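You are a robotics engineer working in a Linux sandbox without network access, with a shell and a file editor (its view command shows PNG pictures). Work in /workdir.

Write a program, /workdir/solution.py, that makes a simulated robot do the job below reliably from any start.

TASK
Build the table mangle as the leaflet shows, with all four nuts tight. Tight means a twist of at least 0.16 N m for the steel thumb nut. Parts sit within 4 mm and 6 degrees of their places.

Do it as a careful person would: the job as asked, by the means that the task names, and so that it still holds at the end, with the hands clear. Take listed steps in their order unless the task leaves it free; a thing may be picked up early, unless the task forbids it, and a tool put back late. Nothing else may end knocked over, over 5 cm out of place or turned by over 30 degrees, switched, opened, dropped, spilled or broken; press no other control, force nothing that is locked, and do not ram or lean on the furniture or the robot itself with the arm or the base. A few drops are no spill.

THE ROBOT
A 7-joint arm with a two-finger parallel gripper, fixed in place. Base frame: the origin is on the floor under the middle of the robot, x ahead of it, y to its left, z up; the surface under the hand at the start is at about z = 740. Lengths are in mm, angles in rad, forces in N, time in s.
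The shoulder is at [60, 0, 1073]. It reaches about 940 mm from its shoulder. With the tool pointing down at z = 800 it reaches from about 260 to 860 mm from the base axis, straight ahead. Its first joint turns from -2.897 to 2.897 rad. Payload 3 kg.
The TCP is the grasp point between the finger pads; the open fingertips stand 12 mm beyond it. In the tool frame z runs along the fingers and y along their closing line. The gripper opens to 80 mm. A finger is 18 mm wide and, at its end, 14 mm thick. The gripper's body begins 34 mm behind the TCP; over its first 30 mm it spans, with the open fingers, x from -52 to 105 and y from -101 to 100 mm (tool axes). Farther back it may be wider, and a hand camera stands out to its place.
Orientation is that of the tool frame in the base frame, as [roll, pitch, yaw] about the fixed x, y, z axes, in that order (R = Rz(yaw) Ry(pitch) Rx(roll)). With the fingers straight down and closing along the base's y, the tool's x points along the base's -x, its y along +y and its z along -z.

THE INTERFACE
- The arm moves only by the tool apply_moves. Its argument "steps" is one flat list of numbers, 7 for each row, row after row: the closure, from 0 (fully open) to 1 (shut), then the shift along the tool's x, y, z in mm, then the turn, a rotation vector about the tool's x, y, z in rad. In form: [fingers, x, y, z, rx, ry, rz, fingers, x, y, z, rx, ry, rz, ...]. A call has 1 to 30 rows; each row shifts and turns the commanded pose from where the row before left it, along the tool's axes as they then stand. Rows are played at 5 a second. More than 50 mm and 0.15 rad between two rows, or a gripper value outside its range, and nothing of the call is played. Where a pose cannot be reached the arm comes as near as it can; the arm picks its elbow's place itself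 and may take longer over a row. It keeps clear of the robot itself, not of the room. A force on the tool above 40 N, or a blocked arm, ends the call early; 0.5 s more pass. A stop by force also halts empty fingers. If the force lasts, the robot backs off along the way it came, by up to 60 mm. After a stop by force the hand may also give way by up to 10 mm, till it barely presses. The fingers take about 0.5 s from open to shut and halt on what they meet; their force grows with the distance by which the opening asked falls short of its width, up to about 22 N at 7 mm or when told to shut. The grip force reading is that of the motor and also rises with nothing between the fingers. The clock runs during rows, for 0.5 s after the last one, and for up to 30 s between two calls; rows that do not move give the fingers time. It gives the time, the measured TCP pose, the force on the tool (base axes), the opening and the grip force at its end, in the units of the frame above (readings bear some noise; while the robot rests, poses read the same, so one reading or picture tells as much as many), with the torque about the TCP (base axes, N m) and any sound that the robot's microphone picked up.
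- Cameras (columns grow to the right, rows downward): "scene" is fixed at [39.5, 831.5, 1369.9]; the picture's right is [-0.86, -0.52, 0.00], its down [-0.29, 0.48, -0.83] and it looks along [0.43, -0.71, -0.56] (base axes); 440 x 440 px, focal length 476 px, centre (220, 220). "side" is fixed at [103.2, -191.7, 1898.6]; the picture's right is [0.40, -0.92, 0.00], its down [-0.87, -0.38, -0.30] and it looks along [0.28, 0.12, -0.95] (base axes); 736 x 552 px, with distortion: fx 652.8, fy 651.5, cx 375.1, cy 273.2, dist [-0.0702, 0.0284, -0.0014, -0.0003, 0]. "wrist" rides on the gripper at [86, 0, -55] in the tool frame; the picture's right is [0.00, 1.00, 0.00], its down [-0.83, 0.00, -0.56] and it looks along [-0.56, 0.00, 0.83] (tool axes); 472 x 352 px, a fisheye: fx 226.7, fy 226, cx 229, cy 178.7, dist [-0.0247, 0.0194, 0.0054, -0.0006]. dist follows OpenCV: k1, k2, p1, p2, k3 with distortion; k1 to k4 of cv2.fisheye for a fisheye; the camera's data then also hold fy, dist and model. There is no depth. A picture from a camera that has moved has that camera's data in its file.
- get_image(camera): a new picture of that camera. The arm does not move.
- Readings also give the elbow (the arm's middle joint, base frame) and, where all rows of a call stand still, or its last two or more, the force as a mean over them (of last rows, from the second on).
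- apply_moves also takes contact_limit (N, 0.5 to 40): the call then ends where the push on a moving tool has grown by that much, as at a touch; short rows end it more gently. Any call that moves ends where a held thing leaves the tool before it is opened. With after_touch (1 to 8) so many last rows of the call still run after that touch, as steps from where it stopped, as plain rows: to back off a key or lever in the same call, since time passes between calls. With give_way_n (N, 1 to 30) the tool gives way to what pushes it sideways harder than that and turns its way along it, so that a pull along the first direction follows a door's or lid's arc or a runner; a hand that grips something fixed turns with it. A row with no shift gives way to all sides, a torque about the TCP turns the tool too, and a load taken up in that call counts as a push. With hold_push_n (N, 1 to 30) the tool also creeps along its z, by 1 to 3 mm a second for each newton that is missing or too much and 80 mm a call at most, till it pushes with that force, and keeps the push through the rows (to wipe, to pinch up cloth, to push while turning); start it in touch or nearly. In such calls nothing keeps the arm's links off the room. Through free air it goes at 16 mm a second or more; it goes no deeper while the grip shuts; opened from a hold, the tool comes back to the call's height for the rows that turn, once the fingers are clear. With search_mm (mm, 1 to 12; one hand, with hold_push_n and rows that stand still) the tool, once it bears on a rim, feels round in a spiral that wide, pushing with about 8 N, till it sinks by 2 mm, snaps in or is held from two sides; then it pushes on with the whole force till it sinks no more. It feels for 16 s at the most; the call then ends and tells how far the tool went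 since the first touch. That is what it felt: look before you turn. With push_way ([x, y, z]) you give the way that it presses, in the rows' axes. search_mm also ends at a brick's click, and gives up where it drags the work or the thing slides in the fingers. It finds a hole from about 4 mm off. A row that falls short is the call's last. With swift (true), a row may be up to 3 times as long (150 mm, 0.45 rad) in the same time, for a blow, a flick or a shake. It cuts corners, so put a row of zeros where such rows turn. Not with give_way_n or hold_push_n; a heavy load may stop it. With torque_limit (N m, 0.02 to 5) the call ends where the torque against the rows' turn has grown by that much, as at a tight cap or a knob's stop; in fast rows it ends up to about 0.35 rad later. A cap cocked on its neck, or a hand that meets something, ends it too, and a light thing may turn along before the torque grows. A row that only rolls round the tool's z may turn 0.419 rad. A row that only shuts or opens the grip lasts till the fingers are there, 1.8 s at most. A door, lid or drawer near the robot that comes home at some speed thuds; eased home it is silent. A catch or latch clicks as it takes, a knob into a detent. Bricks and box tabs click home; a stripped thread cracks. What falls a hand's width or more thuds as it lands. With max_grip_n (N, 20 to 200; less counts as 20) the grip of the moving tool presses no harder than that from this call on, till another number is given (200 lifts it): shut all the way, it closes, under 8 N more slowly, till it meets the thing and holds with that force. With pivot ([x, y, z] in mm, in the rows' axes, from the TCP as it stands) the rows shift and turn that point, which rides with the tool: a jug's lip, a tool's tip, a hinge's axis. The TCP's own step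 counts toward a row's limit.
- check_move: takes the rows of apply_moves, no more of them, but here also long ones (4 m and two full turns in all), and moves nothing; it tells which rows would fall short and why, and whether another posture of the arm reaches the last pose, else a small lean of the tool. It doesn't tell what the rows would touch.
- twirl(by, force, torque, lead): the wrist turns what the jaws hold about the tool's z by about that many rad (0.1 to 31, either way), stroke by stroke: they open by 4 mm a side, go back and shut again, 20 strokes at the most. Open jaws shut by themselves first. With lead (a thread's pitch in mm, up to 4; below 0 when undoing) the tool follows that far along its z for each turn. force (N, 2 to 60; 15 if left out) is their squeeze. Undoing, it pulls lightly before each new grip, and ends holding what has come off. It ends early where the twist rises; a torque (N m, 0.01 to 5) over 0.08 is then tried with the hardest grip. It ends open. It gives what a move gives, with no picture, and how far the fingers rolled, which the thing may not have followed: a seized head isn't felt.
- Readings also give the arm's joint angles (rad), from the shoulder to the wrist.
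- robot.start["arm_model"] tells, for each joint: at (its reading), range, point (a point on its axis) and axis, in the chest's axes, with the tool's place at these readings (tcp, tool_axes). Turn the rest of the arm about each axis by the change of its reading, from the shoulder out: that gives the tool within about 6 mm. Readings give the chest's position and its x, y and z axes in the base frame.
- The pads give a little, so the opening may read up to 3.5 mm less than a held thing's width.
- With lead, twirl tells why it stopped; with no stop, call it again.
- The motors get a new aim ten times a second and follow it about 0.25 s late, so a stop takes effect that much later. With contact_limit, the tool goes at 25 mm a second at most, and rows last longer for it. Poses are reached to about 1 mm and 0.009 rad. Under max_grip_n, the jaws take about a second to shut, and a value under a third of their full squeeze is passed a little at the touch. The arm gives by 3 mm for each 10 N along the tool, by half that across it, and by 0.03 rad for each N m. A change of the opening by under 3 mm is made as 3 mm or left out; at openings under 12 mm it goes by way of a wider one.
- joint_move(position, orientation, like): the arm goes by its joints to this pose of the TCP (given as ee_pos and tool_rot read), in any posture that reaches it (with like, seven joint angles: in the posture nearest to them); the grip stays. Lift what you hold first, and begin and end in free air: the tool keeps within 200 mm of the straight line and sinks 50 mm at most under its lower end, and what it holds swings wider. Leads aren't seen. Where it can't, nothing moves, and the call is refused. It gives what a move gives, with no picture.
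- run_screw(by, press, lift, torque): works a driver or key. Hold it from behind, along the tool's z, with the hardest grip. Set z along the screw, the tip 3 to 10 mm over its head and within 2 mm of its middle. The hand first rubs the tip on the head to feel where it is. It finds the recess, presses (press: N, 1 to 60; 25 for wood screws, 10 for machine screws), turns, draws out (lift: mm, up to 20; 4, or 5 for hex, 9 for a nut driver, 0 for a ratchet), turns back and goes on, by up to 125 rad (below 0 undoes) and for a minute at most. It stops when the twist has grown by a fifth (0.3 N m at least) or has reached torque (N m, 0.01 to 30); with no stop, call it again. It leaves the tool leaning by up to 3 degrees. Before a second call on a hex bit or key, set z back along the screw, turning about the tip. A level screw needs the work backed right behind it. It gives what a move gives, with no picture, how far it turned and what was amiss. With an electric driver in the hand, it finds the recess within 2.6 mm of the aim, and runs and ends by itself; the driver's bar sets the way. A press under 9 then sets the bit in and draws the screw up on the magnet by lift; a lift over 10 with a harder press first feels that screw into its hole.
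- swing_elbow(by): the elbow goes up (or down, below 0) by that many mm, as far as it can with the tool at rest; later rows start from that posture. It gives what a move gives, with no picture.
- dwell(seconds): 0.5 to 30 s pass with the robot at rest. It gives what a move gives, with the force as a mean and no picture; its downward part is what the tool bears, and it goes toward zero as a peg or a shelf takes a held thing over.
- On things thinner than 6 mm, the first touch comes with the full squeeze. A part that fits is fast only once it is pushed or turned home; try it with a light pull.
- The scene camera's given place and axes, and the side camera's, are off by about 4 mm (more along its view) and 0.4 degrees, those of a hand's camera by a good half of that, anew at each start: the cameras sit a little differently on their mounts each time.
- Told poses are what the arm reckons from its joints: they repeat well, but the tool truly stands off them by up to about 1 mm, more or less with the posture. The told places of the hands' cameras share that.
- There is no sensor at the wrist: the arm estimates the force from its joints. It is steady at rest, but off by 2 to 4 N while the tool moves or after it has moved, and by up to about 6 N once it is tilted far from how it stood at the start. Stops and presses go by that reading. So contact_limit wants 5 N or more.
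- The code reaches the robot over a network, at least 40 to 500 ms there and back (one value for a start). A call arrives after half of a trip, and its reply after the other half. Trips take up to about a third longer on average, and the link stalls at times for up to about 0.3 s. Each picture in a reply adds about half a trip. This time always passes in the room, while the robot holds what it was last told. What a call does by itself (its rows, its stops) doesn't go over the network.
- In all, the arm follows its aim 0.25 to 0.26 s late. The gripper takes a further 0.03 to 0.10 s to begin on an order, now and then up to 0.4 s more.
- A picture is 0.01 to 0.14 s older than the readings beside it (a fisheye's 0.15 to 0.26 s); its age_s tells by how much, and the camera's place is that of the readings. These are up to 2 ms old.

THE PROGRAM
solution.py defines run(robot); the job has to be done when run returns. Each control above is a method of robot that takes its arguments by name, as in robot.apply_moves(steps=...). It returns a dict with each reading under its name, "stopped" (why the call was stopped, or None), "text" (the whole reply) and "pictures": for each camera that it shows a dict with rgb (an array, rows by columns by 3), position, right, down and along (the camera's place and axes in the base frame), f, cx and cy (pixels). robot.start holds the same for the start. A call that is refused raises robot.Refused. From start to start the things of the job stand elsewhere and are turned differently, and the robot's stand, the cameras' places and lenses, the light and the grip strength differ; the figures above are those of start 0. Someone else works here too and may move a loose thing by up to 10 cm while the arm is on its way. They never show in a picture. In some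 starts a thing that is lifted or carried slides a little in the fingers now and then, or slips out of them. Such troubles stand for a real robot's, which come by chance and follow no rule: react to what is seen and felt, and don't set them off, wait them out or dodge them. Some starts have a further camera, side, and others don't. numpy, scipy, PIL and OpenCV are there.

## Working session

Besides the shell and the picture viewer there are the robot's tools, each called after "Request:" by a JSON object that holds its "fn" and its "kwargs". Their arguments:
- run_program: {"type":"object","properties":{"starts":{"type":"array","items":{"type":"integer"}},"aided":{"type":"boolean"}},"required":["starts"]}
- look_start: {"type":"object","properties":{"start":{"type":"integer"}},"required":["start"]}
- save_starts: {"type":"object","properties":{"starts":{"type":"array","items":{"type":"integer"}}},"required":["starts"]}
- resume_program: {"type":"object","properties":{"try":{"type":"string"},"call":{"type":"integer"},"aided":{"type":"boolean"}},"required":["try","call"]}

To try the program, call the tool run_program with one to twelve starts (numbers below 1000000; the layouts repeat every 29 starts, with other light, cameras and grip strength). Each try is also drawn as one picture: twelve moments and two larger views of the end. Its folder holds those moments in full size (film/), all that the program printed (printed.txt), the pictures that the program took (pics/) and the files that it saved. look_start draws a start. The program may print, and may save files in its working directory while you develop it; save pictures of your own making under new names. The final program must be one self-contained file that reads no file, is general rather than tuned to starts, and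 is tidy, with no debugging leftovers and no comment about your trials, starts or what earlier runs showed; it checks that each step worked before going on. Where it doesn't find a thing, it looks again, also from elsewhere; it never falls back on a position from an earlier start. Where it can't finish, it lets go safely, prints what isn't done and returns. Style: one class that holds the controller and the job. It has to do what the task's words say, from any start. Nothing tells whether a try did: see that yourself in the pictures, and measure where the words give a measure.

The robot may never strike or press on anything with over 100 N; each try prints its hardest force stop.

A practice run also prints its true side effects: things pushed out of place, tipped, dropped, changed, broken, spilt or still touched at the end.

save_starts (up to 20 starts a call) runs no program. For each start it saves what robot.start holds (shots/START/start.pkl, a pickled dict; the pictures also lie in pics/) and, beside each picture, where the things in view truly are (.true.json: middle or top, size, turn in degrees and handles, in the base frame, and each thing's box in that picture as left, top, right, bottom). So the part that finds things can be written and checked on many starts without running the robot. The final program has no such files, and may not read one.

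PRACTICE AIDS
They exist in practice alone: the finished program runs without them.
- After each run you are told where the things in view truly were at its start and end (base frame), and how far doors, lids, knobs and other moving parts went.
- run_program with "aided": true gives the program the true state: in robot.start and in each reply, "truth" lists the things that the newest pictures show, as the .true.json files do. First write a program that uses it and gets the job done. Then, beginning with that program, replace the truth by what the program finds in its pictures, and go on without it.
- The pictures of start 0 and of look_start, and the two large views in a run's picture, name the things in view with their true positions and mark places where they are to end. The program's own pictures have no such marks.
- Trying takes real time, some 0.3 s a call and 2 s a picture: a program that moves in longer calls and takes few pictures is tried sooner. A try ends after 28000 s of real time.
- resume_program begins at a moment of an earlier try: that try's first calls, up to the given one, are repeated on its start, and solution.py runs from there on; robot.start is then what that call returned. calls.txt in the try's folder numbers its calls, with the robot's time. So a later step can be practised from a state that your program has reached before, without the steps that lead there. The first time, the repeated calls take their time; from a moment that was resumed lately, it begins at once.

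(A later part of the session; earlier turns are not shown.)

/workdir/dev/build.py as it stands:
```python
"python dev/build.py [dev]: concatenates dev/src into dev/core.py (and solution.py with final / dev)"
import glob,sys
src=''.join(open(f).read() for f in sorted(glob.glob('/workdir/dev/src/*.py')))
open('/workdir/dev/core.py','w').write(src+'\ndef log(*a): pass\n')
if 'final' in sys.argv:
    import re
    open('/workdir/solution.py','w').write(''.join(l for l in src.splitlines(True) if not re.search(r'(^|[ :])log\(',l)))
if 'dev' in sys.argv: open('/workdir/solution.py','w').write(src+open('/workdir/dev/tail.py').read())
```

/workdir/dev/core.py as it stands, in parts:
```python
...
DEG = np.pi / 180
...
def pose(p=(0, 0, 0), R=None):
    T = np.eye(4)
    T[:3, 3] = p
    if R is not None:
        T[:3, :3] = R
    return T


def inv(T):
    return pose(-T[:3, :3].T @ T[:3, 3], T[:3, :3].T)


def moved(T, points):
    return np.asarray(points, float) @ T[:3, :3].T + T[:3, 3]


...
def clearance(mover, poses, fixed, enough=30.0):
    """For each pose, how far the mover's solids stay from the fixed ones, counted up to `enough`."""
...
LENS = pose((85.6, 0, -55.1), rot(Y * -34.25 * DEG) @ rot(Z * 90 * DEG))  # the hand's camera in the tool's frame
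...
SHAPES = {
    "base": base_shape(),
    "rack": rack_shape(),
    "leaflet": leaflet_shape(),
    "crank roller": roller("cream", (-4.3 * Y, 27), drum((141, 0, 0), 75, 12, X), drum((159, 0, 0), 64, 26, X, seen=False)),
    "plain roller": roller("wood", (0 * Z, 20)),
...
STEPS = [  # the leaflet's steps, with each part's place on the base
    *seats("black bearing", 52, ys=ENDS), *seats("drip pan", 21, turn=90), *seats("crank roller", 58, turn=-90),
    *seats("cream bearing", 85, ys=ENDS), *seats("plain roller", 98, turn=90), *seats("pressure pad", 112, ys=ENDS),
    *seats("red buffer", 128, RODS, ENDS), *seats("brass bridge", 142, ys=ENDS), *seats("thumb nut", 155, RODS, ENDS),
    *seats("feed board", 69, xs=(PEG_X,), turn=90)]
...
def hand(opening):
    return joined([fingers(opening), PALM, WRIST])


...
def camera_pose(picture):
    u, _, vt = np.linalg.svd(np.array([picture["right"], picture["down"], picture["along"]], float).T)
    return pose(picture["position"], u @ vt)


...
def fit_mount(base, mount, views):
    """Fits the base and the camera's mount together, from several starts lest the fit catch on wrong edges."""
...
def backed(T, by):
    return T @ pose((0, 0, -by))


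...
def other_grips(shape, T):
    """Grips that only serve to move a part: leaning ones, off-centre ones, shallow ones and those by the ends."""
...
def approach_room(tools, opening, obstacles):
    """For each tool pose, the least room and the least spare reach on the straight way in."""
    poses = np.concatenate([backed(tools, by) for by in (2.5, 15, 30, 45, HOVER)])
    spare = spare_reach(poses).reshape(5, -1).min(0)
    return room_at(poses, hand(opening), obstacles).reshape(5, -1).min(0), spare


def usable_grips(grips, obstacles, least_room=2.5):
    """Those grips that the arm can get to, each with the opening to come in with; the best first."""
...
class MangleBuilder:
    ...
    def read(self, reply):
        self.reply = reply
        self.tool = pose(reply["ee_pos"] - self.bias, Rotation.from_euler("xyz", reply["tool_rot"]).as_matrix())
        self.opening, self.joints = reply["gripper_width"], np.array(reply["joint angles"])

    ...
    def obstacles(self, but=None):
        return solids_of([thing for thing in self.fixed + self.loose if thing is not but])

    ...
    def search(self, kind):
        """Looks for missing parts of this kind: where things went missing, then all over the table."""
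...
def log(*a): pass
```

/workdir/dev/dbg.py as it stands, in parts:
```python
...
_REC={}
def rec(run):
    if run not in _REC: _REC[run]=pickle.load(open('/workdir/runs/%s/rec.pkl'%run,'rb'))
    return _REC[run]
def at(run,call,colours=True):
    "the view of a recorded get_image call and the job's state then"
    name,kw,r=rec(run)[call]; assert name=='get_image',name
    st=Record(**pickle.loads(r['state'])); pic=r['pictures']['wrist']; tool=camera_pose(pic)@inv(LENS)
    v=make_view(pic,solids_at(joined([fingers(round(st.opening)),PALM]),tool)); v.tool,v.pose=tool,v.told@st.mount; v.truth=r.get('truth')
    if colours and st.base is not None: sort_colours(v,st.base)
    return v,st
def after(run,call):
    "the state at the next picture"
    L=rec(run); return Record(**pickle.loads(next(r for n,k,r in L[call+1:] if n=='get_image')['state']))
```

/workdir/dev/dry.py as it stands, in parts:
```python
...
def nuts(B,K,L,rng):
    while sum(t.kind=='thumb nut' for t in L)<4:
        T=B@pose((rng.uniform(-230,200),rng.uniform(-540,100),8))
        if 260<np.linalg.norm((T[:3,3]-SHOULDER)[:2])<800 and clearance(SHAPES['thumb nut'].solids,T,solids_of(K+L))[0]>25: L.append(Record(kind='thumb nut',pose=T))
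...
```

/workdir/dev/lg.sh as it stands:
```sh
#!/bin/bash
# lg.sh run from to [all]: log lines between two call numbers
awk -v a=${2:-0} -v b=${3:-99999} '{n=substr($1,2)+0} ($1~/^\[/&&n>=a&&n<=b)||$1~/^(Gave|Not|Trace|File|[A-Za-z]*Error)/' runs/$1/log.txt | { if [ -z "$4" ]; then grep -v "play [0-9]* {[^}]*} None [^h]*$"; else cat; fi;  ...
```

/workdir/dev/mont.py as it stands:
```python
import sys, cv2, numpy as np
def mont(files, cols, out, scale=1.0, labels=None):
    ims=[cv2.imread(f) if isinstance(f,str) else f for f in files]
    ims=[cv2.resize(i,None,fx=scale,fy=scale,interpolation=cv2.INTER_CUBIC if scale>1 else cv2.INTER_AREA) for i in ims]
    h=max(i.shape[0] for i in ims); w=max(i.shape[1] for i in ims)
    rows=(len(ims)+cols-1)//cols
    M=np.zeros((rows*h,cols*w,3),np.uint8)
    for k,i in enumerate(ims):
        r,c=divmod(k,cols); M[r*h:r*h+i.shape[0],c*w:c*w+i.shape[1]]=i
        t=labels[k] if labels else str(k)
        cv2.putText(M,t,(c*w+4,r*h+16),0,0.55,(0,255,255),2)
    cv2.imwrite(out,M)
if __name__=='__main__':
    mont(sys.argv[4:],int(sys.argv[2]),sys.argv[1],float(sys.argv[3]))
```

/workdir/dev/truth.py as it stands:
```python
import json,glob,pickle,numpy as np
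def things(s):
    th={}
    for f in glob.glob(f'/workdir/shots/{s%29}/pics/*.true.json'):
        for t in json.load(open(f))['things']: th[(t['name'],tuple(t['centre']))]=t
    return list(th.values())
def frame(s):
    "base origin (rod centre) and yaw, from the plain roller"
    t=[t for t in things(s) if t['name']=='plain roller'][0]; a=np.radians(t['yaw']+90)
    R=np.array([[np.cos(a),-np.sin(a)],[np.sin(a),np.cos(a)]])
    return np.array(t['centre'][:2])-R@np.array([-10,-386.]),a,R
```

```bash
cd /workdir; dev/lg.sh 031_start434 585 700 | cut -c1-170; echo; dev/lg.sh 031_start427 135 250 | grep -v -E " (hold|base) "
```

```text
[588] LAY thumb nut [90. -400. 8.1] [0. 0. 1.]
[593] TAKE thumb nut [90. -400. 8.1] w 25.7 40 lean 0 cost 1.0
[597] hover 0.97 0.67 [-0.7 1.1 0. ]
[602] play 5 {} row 5: the held thing left the tool [200.8 -765.6 783.7] [-0.5 0.1 -0.3] 0.0 [0.0, 0.3, 0.5]
[602] SETBACK row 5: the held thing left the tool
[603] CLEAR thumb nut
[610] found thumb nut 1.05 False [199.3 -766.7 748.1] [0. 0. 1.]
[610] TAKE thumb nut [88. -401.9 8.2] w 25.7 40 lean 0 cost 0.9
[615] hover 0.95 0.64 [0.6 -0.1 0. ]
[624] hold 0.67 n54 [-0. 0.1 -0.4] [0. -0. 0.]
[624] slid 0.67 n54 [0. 0.1 -0.4] [0. -0. 0.]
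[624] base 0.70 n101 [-0.1 -0.4 -0. ]
[628] play 6 L8 row 6: TOUCH [325.2 -480.2 909.1] [0.5 -0.2 0.4] 25.0 [-1.2, 1.0, 0.6]
[629] twirl None [324.9 -480.1 905.8] 39.4 ['fingers rolled: 18.326']
[630] twirl None [324.6 -479.9 902.6] 40.2 ['fingers rolled: 15.708']
[631] twirl the twist at the wrist rose to the torque asked for [325. -479.5 902. ] 39.8 ['fingers rolled: 4.032']
[631] nut height 1.7638475572284733
[636] seat 0.69 first 0.69 rest 0.45 n60 [0.3 0. 1.1] 0.1 deg match 0.3
[636] STEP 18 thumb nut clock 1527.3
[636] CLEAR thumb nut
[636] SETBACK the thumb nut cannot be taken up
[643] found thumb nut 1.15 False [304.1 -570. 748.1] [0. 0. 1.]
[643] SETBACK the thumb nut cannot be taken up
[650] found thumb nut 1.17 False [303.8 -570. 748.1] [0. 0. 1.]
[650] SETBACK the thumb nut cannot be taken up
[657] found thumb nut 1.14 False [303.9 -570.1 748.1] [0. 0. 1.]
[657] SETBACK the thumb nut cannot be taken up
[664] found thumb nut 1.16 False [303.6 -570. 748. ] [0. 0. 1.]
[664] TAKE thumb nut [22.7 -189. 8.1] w 25.7 33 lean 37 cost 10.7
[669] hover 0.99 0.76 [0.5 0. 0.1]
[679] LAY thumb nut [-90. -200. 8.1] [0. 0. 1.]
[683] TAKE thumb nut [-90. -200. 8.1] w 25.7 40 lean 0 cost 0.0
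[689] unwound [-1.3 -0.2 -0. 2.3 -0. 1. 0. ] [0. -0.1 -0. ] None
[693] hover 0.91 0.59 [0.2 -0.3 0.1]

[138] TAKE black bearing [130. 0. 11.8] w 24.0 38 lean 0 cost 0.0
[142] hover 1.19 0.85 [0.1 0.2 0.3]
[150] slid 0.82 n85 [0.2 -0.1 -0.7] [-0. -0.5 -0. ]
[152] let go at 22.952879834653004
[160] seat 0.60 first 0.60 rest 0.43 n103 [0.4 -0. 0.5] 0.2 deg match 0.8
[160] STEP 2 drip pan clock 298.4
[160] TAKE drip pan [-149.2 104.5 8.6] w 60.0 74 lean 0 cost 0.9
[165] hover 0.81 0.67 [0.2 -1.6 -0.2]
[173] slid 0.63 n124 [2.8 0.1 -2.8] [0. -1.3 0.1]
[178] slid 0.65 n116 [-2. -0.1 -0.1] [-0. -0. 0.1]
[182] play 22 L10 row 21: TOUCH [543.5 52.6 773.4] [0.2 -0.1 6. ] 59.5 [-1.4, -2.2, 1.9]
[183] feel row 3: it sank and bears again, or is held from two sides [-1.4 -0.2 -2.8] [-1.2, -0.1, -2.9]
[185] slid 0.70 n119 [-0.6 -0.2 0. ] [-0. 0.2 0.1]
[185] laid pan [-1.3 -0.4 2.1] 2.0844518855823253 [-1.4 0.1]
[187] slid 0.68 n116 [0.6 0.1 -0.1] [-0. -0.1 0. ]
[191] play 22 L10 row 21: TOUCH [544. 50.7 773.3] [0.7 -0.1 5.8] 59.4 [0.8, -1.6, 2.0]
[192] slid 0.69 n117 [0.1 -0.2 -0. ] [-0. 0.1 0.1]
[192] laid pan [0.5 -0.1 5. ] 5.182130962647193 [0.6 0.2]
[194] slid 0.66 n117 [0.6 0.1 -0.1] [-0. -0.1 0. ]
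[196] play 22 L10 row 21: TOUCH [544. 49.9 773.2] [0.7 -1.5 5.8] 59.4 [-0.1, -0.3, 3.1]
[197] slid 0.68 n121 [0. -0.1 0. ] [-0. 0.2 0.1]
[197] laid pan [0.8 -1.5 5.3] 5.425189615250815 [0.6 0.2]
[199] slid 0.63 n117 [0.7 0. -0.2] [-0. -0.2 0. ]
[202] play 22 L10 row 21: TOUCH [543.7 50.7 773.4] [0.6 -1.3 6.1] 59.4 [1.1, -0.9, 2.5]
[203] feel row 3: it sank and bears again, or is held from two sides [1. 0.6 -3. ] [0.8, 1.9, -2.8]
[205] slid 0.67 n119 [-0.8 -0.1 0.2] [0. 0.8 -0.1]
[205] laid pan [1. 0.9 2.2] 2.1692742159705176 [-1.5 0.1]
[207] slid 0.67 n121 [0.6 0. -0.1] [-0. -0.2 -0. ]
[210] play 22 L10 row 20: TOUCH [543.4 50.7 774. ] [0.5 0.2 6.6] 59.4 [1.1, -2.5, 3.6]
[211] feel row 3: it sank and bears again, or is held from two sides [1.3 3.8 -3.3] [0.7, 3.6, -2.9]
[213] slid 0.69 n120 [0.1 -0. 0.1] [-0. 0.4 -0.1]
[213] laid pan [1.1 3.7 2.4] 2.3873665970513684 [-1.3 0.1]
[214] setback in install
[214] SETBACK the drip pan does not sink into its seat
[217] LAY drip pan [-150. 0. 8.8] [0. 0. 1.]
[219] play 9 L10 row 9: TOUCH [393.7 52.7 758.9] [0.7 0.3 2.5] 59.4 [-0.9, -1.4, 0.7]
[221] TAKE drip pan [-150. 0. 8.8] w 60.0 74 lean 0 cost 0.4
[225] hover 0.96 0.74 [0.2 1.5 0.4]
[234] slid 0.64 n122 [2.7 -0.1 -1.8] [0. -1.3 0.2]
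[239] slid 0.62 n118 [1.8 -0.3 -2. ] [-0. -1.7 0.1]
[243] play 22 L10 row 21: TOUCH [543.3 50.8 773.7] [-0. 0.4 4.8] 59.5 [-1.1, -1.1, 4.8]
[244] slid 0.67 n122 [2.2 -0.1 -1.4] [-0. -0.3 0.1]
[244] laid pan [-0. 0.4 4.2] 5.393016108570237 [0.6 -0.1]
[246] slid 0.66 n120 [1.5 0.1 -0.2] [0. -0.2 0.1]
[248] play 22 L10 row 20: TOUCH [543.7 50.8 774. ] [0.5 -0.1 6.2] 59.5 [0.0, -1.9, 2.6]
[249] feel row 3: it sank and bears again, or is held from two sides [-1.2 0.8 -3. ] [-1.2, 0.9, -2.7]
```

```bash
cd /workdir; cat > dev/t67.py <<'EOF'
from dbg import *
import resource,tracemalloc
run='031_start430'; L=rec(run)
print([ (j['range']) for j in L[0][2]['arm_model']['joints']] if 'joints' in L[0][2]['arm_model'] else L[0][2]['arm_model'])
idx=[i for i in range(4,31) if L[i][0]=='get_image']
V=[at(run,c,False) for c in idx]; st=V[-1][1]; V=[v for v,_ in V]
tracemalloc.start(); t0=time.time(); r=fit_mount(st.base,st.mount,V); print(len(V),r.score,tracemalloc.get_traced_memory()[1]/1e6,time.time()-t0)
print(resource.getrusage(resource.RUSAGE_SELF).ru_maxrss/1e3)
EOF
python dev/t67.py; ls -la runs/031_start427/rec.pkl; du -sh runs
```

```text
{'at': [0.55798, -0.54105, 0.01396, 2.45341, 0.0075, 1.22906, 0.56706], 'range': [[-2.86234, 2.86234], [-1.72788, 1.72788], [-2.86234, 2.86234], [0.10472, 3.03687], [-2.86234, 2.86234], [-0.57596, 3.12414], [-3.64774, 2.07694]], 'point': [[60.0, 0.0, 0.0], [60.0, 0.0, 0.0], [-78.0, -86.2, 270.9], [-18.7, -47.8, 313.4], [309.4, 162.1, 262.4], [309.4, 162.1, 262.4], [383.6, 209.4, 155.4]], 'axis': [[0.0, 0.0, 1.0], [-0.5295, 0.8483, 0.0], [-0.4369, -0.2727, 0.8572], [-0.5396, 0.8419, -0.0072], [0.7945, 0.5064, -0.335], [-0.5375, 0.8433, -0.0001], [0.0001, -0.0001, -1.0]], 'slides': [False, False, False, False, False, False, False], 'tcp': [383.6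, 209.4, 55.4], 'tool_axes': [[-1.0, -0.0005, -0.0001], [-0.0005, 1.0, -0.0001], [0.0001, -0.0001, -1.0]]}
8 0.7354647589659744 369.000808 9.95363450050354
495.248
-rw-r--r-- 1 agent agent 60410276 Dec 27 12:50 runs/031_start427/rec.pkl
4.3G	runs
```

```bash
cd /workdir; cat > dev/t68.py <<'EOF'
from dbg import *
run,lo,hi=sys.argv[1],int(sys.argv[2]),int(sys.argv[3]); L=rec(run)
for i in range(lo,hi):
    n,k,r=L[i]
    if n=='get_image':
        st=Record(**pickle.loads(r['state'])); s2=after(run,i); tool=camera_pose(r['pictures']['wrist'])@inv(LENS)
        t=[t for t in r['truth'] if t['name']=='drip pan']
        est=(inv(st.base)@tool@s2.held.pose) if s2.held else None
        print(i,'tool',(inv(st.base)@tool)[:3,3],'true',*[(moved(inv(st.base),x['centre']),{k:v for k,v in x.items() if k in('tilt','yaw')}) for x in t],'est',est is not None and (est[:3,3],est[2,:2]/DEG))
print(t)
EOF
python dev/t68.py 031_start427 160 275;  dev/lg.sh 031_start427 249 280 | grep -v -E " (hold|base) "
```

```text
160 tool [-54.88 -44.14 234.5 ] true (array([-148.39,  105.96,    8.76]), {'yaw': -79.0, 'tilt': 0}) est False
165 tool [-149.15  104.42   77.43] true (array([-148.39,  105.96,    8.76]), {'yaw': -79.0, 'tilt': 0}) est (array([-149.26,  104.96,   66.98]), array([0.01, 0.25]))
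173 tool [ -0.39   0.47 202.95] true (array([  0.65,  -2.99, 193.76]), {'yaw': 90.0, 'tilt': 0}) est (array([ -0.52,  -2.91, 195.29]), array([-1.27,  0.13]))
178 tool [-0.16  4.91 63.66] true (array([ 0.65,  1.01, 53.76]), {'yaw': 90.0, 'tilt': 2}) est (array([-0.21,  1.87, 56.36]), array([-0.04,  0.01]))
185 tool [-1.33  2.34 30.27] true (array([-0.35, -0.99, 20.76]), {'yaw': 90.0, 'tilt': 0}) est (array([-1.13,  0.12, 22.84]), array([-1.42,  0.16]))
187 tool [-0.47  2.27 61.44] true (array([-0.35, -1.99, 51.76]), {'yaw': 90.0, 'tilt': 1}) est (array([-0.34, -0.14, 54.09]), array([0.03, 0.08]))
192 tool [ 0.48  0.71 33.22] true (array([ 1.65, -2.99, 23.76]), {'yaw': 90.0, 'tilt': 2}) est (array([ 0.78, -1.84, 25.94]), array([0.64, 0.14]))
194 tool [ 0.09  0.43 60.98] true (array([ 0.65, -2.99, 51.76]), {'yaw': 90.0, 'tilt': 2}) est (array([ 0.31, -2.  , 53.68]), array([0.07, 0.16]))
197 tool [ 0.84 -0.05 33.47] true (array([ 1.65, -3.99, 23.76]), {'yaw': 90.0, 'tilt': 2}) est (array([ 1.21, -2.53, 26.18]), array([0.54, 0.08]))
199 tool [ 0.25  0.43 61.48] true (array([ 0.65, -3.99, 51.76]), {'yaw': 90.0, 'tilt': 2}) est (array([ 0.56, -1.98, 54.25]), array([0.09, 0.09]))
205 tool [ 0.79  2.93 30.29] true (array([ 1.65, -0.99, 20.76]), {'yaw': 89.0, 'tilt': 0}) est (array([ 1.17,  0.76, 22.93]), array([-1.45,  0.08]))
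207 tool [ 0.17  3.15 60.72] true (array([ 0.65, -0.99, 50.76]), {'yaw': 90.0, 'tilt': 2}) est (array([ 0.59,  0.69, 53.47]), array([0.84, 0.05]))
213 tool [ 0.71  4.21 30.58] true (array([ 1.65,  1.01, 20.76]), {'yaw': 90.0, 'tilt': 0}) est False
225 tool [-149.13   -0.4    77.87] true (array([-149.35,   -1.04,    8.76]), {'yaw': 90.0, 'tilt': 0}) est (array([-149.13,   -0.48,   68.39]), array([-0.44,  0.07]))
234 tool [  0.19   1.22 200.9 ] true (array([  0.65,  -1.99, 190.76]), {'yaw': 90.0, 'tilt': 0}) est (array([ -0.09,   0.64, 191.59]), array([ 0.04, -0.  ]))
239 tool [ 0.17  1.23 65.12] true (array([ 0.65, -1.99, 55.76]), {'yaw': 90.0, 'tilt': 0}) est (array([ 0.08,  0.58, 56.45]), array([-0.  , -0.01]))
244 tool [-0.04  0.74 33.75] true (array([ 0.65, -2.99, 23.76]), {'yaw': 90.0, 'tilt': 2}) est (array([ 0.09, -0.16, 26.15]), array([ 0.54, -0.05]))
246 tool [-0.35  0.33 62.41] true (array([ 0.65, -2.99, 52.76]), {'yaw': 90.0, 'tilt': 1}) est (array([-0.23, -0.42, 54.81]), array([0.08, 0.  ]))
251 tool [-1.6   1.64 30.38] true (array([-0.35, -0.99, 20.76]), {'yaw': 90.0, 'tilt': 0}) est False
257 tool [-55.31   0.57 235.83] true (array([-0.35, -0.99, 20.76]), {'yaw': 90.0, 'tilt': 0}) est False
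262 tool [ -22.61 -276.26  102.75] true (array([-0.35, -0.99, 20.76]), {'yaw': 90.0, 'tilt': 0}) est (array([ -10.04, -276.25,  104.44]), array([-0.1 , -0.03]))
271 tool [ -0.6   12.45 201.84] true (array([-0.35, -0.99, 20.76]), {'yaw': 90.0, 'tilt': 0}) est (array([ -0.71,   0.39, 203.65]), array([-0.98,  0.21]))
[{'name': 'drip pan', 'centre': [543.0, 49.0, 761.0], 'size': [170.0, 60.0, 18.0], 'yaw': 90.0, 'tilt': 0, 'foot_top_z': [752.0, 770.0]}]
[249] feel row 3: it sank and bears again, or is held from two sides [-1.2 0.8 -3. ] [-1.2, 0.9, -2.7]
[251] slid 0.62 n121 [2.2 -0.2 -0.3] [-0. -0.4 0.1]
[251] laid pan [-1.5 0.7 1.8] 1.994036581562682 [-1.2 0.2]
[257] seat 0.65 first 0.65 rest 0.61 n77 [-0.8 -1.2 1.1] 1.2 deg match 0.0
[257] STEP 3 crank roller clock 516.5
[257] TAKE crank roller [-9.8 -276.4 44.5] w 40.0 54 lean 0 cost 0.0
[262] hover 0.97 0.66 [-0.6 -0.1 -0.1]
[271] slid 0.72 n89 [0.5 -0.2 -0.1] [-0. 0.8 -0.1]
[275] slid 0.73 n89 [-0. 0. -0.2] [-0. 0. -0.]
[279] laid at 0.0 [-0.4 -0.4 0.7]
```

```bash
cd /workdir; grep -n -E "CLEAR|STEP|TAKE thumb" runs/031_start434/log.txt | head -60 | cut -c1-110; cat > dev/t69.py <<'EOF'
from dbg import *
def job(st):
    j=MangleBuilder.__new__(MangleBuilder); vars(j).update(vars(st)); j.left=list(STEPS[sum(t.kind not in('base','leaflet','rack') for t in st.fixed):]); return j
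for run,calls,where in (('031_start434',(60,200,640,650),(22,-189)),('031_start430',(60,165,193),(5,-188))):
  for c in calls:
    j=job(after(run,c)); sh=SHAPES['thumb nut']
    nut=min([t for t in j.loose if t.kind=='thumb nut'],key=lambda t:np.linalg.norm((inv(j.base)@t.pose)[:2,3]-where))
    if np.linalg.norm((inv(j.base)@nut.pose)[:2,3]-where)>10:
        nut=Record(kind='thumb nut',pose=j.base@pose((*where,8)),tried=[]); j.loose.append(nut)
    G=other_grips(sh,nut.pose); ob=j.obstacles(nut); T=np.array([g.tool for g in G])
    room,spare=approach_room(T,33,ob); o=np.argsort(-np.where(spare>4,room,-99))[:6]
    print(run,c,len(j.fixed),(inv(j.base)@nut.pose)[:3,3],len(G),'usable',len(usable_grips(G,ob)))
    for i in o:
        t=inv(j.base)@T[i]; print('   room %.1f spare %.0f'%(room[i],spare[i]),'z',t[:3,2],'x',t[:3,0],'hand %.1f'%clearance(hand(33),np.array([backed(T[i],b) for b in (2.5,15,30,45,60)]),ob).min())
EOF
python dev/t69.py
```

```text
47:[57] STEP 0 black bearing clock 76.8
48:[57] CLEAR thumb nut
76:[84] STEP 1 black bearing clock 154.3
77:[84] CLEAR thumb nut
105:[112] STEP 2 drip pan clock 206.4
106:[112] CLEAR thumb nut
138:[140] STEP 3 crank roller clock 258.8
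139:[140] CLEAR thumb nut
170:[168] STEP 4 cream bearing clock 309.9
171:[168] CLEAR thumb nut
197:[193] STEP 5 cream bearing clock 355.4
198:[193] CLEAR thumb nut
238:[233] STEP 6 plain roller clock 420.1
239:[233] CLEAR thumb nut
268:[259] STEP 7 pressure pad clock 468.0
269:[259] CLEAR thumb nut
295:[284] STEP 8 pressure pad clock 511.3
296:[284] CLEAR thumb nut
337:[325] STEP 9 red buffer clock 575.2
338:[325] CLEAR thumb nut
365:[351] STEP 10 red buffer clock 619.8
366:[351] CLEAR thumb nut
391:[375] STEP 11 red buffer clock 660.0
392:[375] CLEAR thumb nut
407:[389] CLEAR thumb nut
435:[419] STEP 12 red buffer clock 732.8
436:[419] CLEAR thumb nut
462:[444] STEP 13 brass bridge clock 776.1
463:[444] CLEAR thumb nut
487:[467] STEP 14 brass bridge clock 813.5
488:[467] CLEAR thumb nut
528:[507] STEP 15 thumb nut clock 881.0
529:[507] CLEAR thumb nut
530:[507] TAKE thumb nut [-211.5 -340.     8. ] w 25.7 40 lean 0 cost 0.0
554:[531] STEP 16 thumb nut clock 1071.2
555:[531] CLEAR thumb nut
556:[531] TAKE thumb nut [118.4  -4.8   8.1] w 25.7 40 lean 15 cost 3.4
572:[548] TAKE thumb nut [150.  -20.    8.1] w 25.7 40 lean 0 cost 0.0
598:[574] STEP 17 thumb nut clock 1286.4
599:[574] CLEAR thumb nut
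600:[574] TAKE thumb nut [  80.9 -493.6    8.1] w 25.7 40 lean 15 cost 4.8
618:[593] TAKE thumb nut [  90.  -400.     8.1] w 25.7 40 lean 0 cost 1.0
628:[603] CLEAR thumb nut
633:[610] TAKE thumb nut [  88.  -401.9    8.2] w 25.7 40 lean 0 cost 0.9
659:[636] STEP 18 thumb nut clock 1527.3
660:[636] CLEAR thumb nut
681:[664] TAKE thumb nut [  22.7 -189.     8.1] w 25.7 33 lean 37 cost 10.7
698:[683] TAKE thumb nut [ -90.  -200.     8.1] w 25.7 40 lean 0 cost 0.0
726:[713] STEP 19 feed board clock 1825.0
031_start434 60 3 [  23.32 -189.41    8.02] 112 usable 0
   room 0.6 spare 111 z [ 0.  0. -1.] x [0.28 0.96 0.  ] hand 1.4
   room -2.9 spare 170 z [ 0.  0. -1.] x [-0.63 -0.78  0.  ] hand -2.9
   room -3.0 spare 170 z [ 0.  0. -1.] x [-0.28 -0.96  0.  ] hand -3.0
   room -3.1 spare 170 z [ 0.  0. -1.] x [ 0.11 -0.99  0.  ] hand -3.1
   room -3.2 spare 170 z [ 0.  0. -1.] x [ 0.48 -0.88  0.  ] hand -3.2
   room -3.4 spare 161 z [ 0.07  0.25 -0.97] x [0.27 0.93 0.26] hand -3.4
031_start434 200 8 [  23.32 -189.41    8.02] 112 usable 0
   room 2.0 spare 133 z [ 0.17  0.58 -0.8 ] x [0.23 0.77 0.6 ] hand 2.0
   room -1.3 spare 8 z [-0.47  0.38 -0.8 ] x [-0.62  0.5   0.6 ] hand -1.3
   room -1.4 spare 115 z [ 0.2   0.69 -0.69] x [0.2  0.67 0.72] hand -1.4
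   room -1.7 spare 54 z [-0.35  0.29 -0.89] x [-0.69  0.56  0.45] hand -1.7
   room -3.6 spare 147 z [ 0.13  0.44 -0.89] x [0.25 0.85 0.45] hand -3.6
   room -6.0 spare 161 z [ 0.07  0.25 -0.97] x [0.27 0.93 0.26] hand -6.0Traceback (most recent call last):
  File "/workdir/dev/t69.py", line 7, in <module>
    nut=min([t for t in j.loose if t.kind=='thumb nut'],key=lambda t:np.linalg.norm((inv(j.base)@t.pose)[:2,3]-where))
ValueError: min() iterable argument is empty
```

```bash
cd /workdir; cat dev/dry.py; cat dev/truth.py; cat > dev/t70.py <<'EOF'
from dbg import *
import dbg,re
out={}
for run in sorted(glob.glob('/workdir/runs/02[024]_*')+glob.glob('/workdir/runs/031_*')):
    run=os.path.basename(run); s=int(run.split('start')[1])%29
    if s in out or not os.path.exists('/workdir/runs/%s/rec.pkl'%run): continue
    txt=open('/workdir/runs/%s/log.txt'%run).read(); m=re.search(r'\[(\d+)\] STEP',txt)
    if not m: continue
    st=after(run,int(m.group(1))); dbg._REC.clear()
    N=[(inv(st.base)@t.pose)[:2,3] for t in st.loose if t.kind=='thumb nut']
    if len(N)==4: out[s]=N
for s in sorted(out): print(s,*[n.round() for n in out[s]])
pickle.dump(out,open('/workdir/dev/nuts.pkl','wb'))
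EOF
python dev/t70.py
```

```text
"dry run of the planning logic on true layouts: no physics, perfect sight"
from dbg import *
from t11 import layout
VERB='-v' in sys.argv
def lg(*a):
    if VERB and a[0]!='play' or a[0] in('SETBACK','no route'): print('   ',*a)
core.log=lg
class Fake:
    class Refused(Exception): pass
    def __init__(s,T): s.T=T; s.w=80; s.width=0; s.rows=0; s.calls=0; s.start=s.reply(); s.start['pictures']={'wrist':dict(position=T[:3,3],right=X,down=Y,along=Z)}
    def reply(s): return dict(ee_pos=s.T[:3,3],tool_rot=Rotation.from_matrix(s.T[:3,:3]).as_euler('xyz'),gripper_width=s.w,stopped=None,text='',clock=s.rows*.2+s.calls*.7,wrist_force=0,**{'joint angles':[0]*7})
    def check_move(s,steps): return {}
    def twirl(s,**k): s.w=34; return {**s.reply(),'stopped':'torque asked for'}
    def apply_moves(s,steps,**k):
        s.calls+=1
        for r in np.reshape(steps,(-1,7)):
            assert np.linalg.norm(r[1:4])<=50 and np.linalg.norm(r[4:])<=.15,r
            s.T=nudged(s.T,r[1:]); s.rows+=1; s.w=max(80*(1-r[0]),s.width if r[0]==1 else 0)
            if spare_reach(s.T)[0]<-1 and s.width!=48: print('    out of reach',s.T[:3,3],spare_reach(s.T))
        return s.reply()
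class Dry(MangleBuilder):
    moves=0
    def locate_base(s): s.base=s.B; s.fixed=s.K
    def survey(s,*a):
        if not s.loose and len(s.left)==len(STEPS):
            for t in s.L: s.add_loose(t.kind,t.pose)
    def look(s): return Record(tool=s.tool)
    def look_at(s,*a): return []
    def take_stock(s,*a,**k): pass
    def measure_hold(s,v): pass
    def inspect(s,seat): s.open_to(80); s.travel(s.over_base(min(seat.pose[0,3],0)-55,.4*seat.pose[1,3],235,180)); return s.base@seat.pose
    def take(s,thing,grip): s.robot.width=grip.width; return super().take(thing,grip)
    def lay_aside(s):
        s.moves.append(s.held.kind.split()[0]); n=len(s.lost); h=s.held; super().lay_aside()
        if len(s.lost)>n: p=s.lost.pop(); s.moves[-1]+='(tipped)'; T=backed(s.tool,-HOVER)@h.pose; s.add_loose(h.kind,pose((*p[:2],0),rot(Z*heading(T)))@SHAPES[h.kind].rests[0])
core.refine=lambda kind,T,*a: Record(pose=T,merit=1.1,score=.8)
core.fit=lambda shape,T,*a,**k: Record(pose=T,score=.8,count=100)
def nuts(B,K,L,rng):
    while sum(t.kind=='thumb nut' for t in L)<4:
        T=B@pose((rng.uniform(-230,200),rng.uniform(-540,100),8))
        if 260<np.linalg.norm((T[:3,3]-SHOULDER)[:2])<800 and clearance(SHAPES['thumb nut'].solids,T,solids_of(K+L))[0]>25: L.append(Record(kind='thumb nut',pose=T))
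if __name__=='__main__':
  for s in [int(a) for a in sys.argv[1:] if a.isdigit()] or range(29):
    t0=time.time(); B,K,L=layout(s); nuts(B,K,L,np.random.default_rng(s))
    r=Fake(B@pose((-20,0,300),pointing_down(np.pi))); j=Dry(r); j.B,j.K,j.L=B,[k for k in K if k.kind!='rack'],L; j.moves=[]; j.run()
    print(s,'left',len(j.left),j.moves,'rows',r.rows,'calls',r.calls,'%.0fs'%(time.time()-t0),flush=True)
import json,glob,pickle,numpy as np
def things(s):
    th={}
    for f in glob.glob(f'/workdir/shots/{s%29}/pics/*.true.json'):
        for t in json.load(open(f))['things']: th[(t['name'],tuple(t['centre']))]=t
    return list(th.values())
def frame(s):
    "base origin (rod centre) and yaw, from the plain roller"
    t=[t for t in things(s) if t['name']=='plain roller'][0]; a=np.radians(t['yaw']+90)
    R=np.array([[np.cos(a),-np.sin(a)],[np.sin(a),np.cos(a)]])
    return np.array(t['centre'][:2])-R@np.array([-10,-386.]),a,R
0 [ -50. -516.] [-166. -510.] [-234.  -70.] [-239. -442.]
1 [  19. -520.] [-161.   10.] [ -80. -467.] [-196. -405.]
2 [ 118. -151.] [ -52. -193.] [-192. -348.] [-121. -395.]
3 [-131. -448.] [ 123. -106.] [-173. -241.] [-199. -465.]
4 [ -37. -542.] [-181. -434.] [-104. -368.] [ 104. -163.]
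5 [ -25. -473.] [-186. -519.] [-212. -321.] [-201. -374.]
6 [ 84. -80.] [-145. -421.] [-194. -331.] [-102. -107.]
7 [ -15. -184.] [ -29. -465.] [-213. -363.] [-137.  -30.]
8 [ -77. -521.] [-101. -193.] [-106.  -90.] [-194. -345.]
9 [  82. -156.] [-128. -186.] [-211. -327.] [-124. -130.]
10 [-213. -249.] [-219. -509.] [ -83. -491.] [-129. -473.]
11 [-187. -380.] [-185. -451.] [-224. -324.] [-135.  -93.]
12 [-102. -183.] [-120. -114.] [-172. -388.] [-182. -111.]
13 [  88. -196.] [ -87. -500.] [ 202. -249.] [-107. -177.]
14 [  -1. -464.] [-190. -563.] [-175. -479.] [-215. -278.]
15 [ -12. -192.] [ 147. -119.] [-175. -380.] [-94. -48.]
16 [ 115. -151.] [ -21. -480.] [-194. -385.] [-197.  -17.]
17 [ -13. -179.] [-190. -264.] [-237. -127.] [-185. -412.]
18 [ -92. -480.] [ -67. -196.] [  26. -492.] [-216. -317.]
19 [ 144. -164.] [  45. -456.] [-134. -501.] [-219. -473.]
20 [ -56. -488.] [-181. -306.] [-121.  -99.] [-195. -477.]
21 [  53. -494.] [-181. -520.] [-225. -441.] [-120. -417.]
22 [-228. -308.] [  77. -502.] [ -96. -189.] [-243.  -74.]
23 [ -30. -192.] [162. -80.] [ -21. -497.] [-187. -499.]
24 [   5. -186.] [-173. -503.] [-122.  -46.] [-101.   32.]
25 [ -89. -473.] [  -5. -488.] [ -61. -188.] [-237. -314.]
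26 [   2. -520.] [-187. -289.] [ -71. -195.] [ 142. -126.]
28 [118.  -5.] [  23. -189.] [  80. -494.] [-212. -340.]
```

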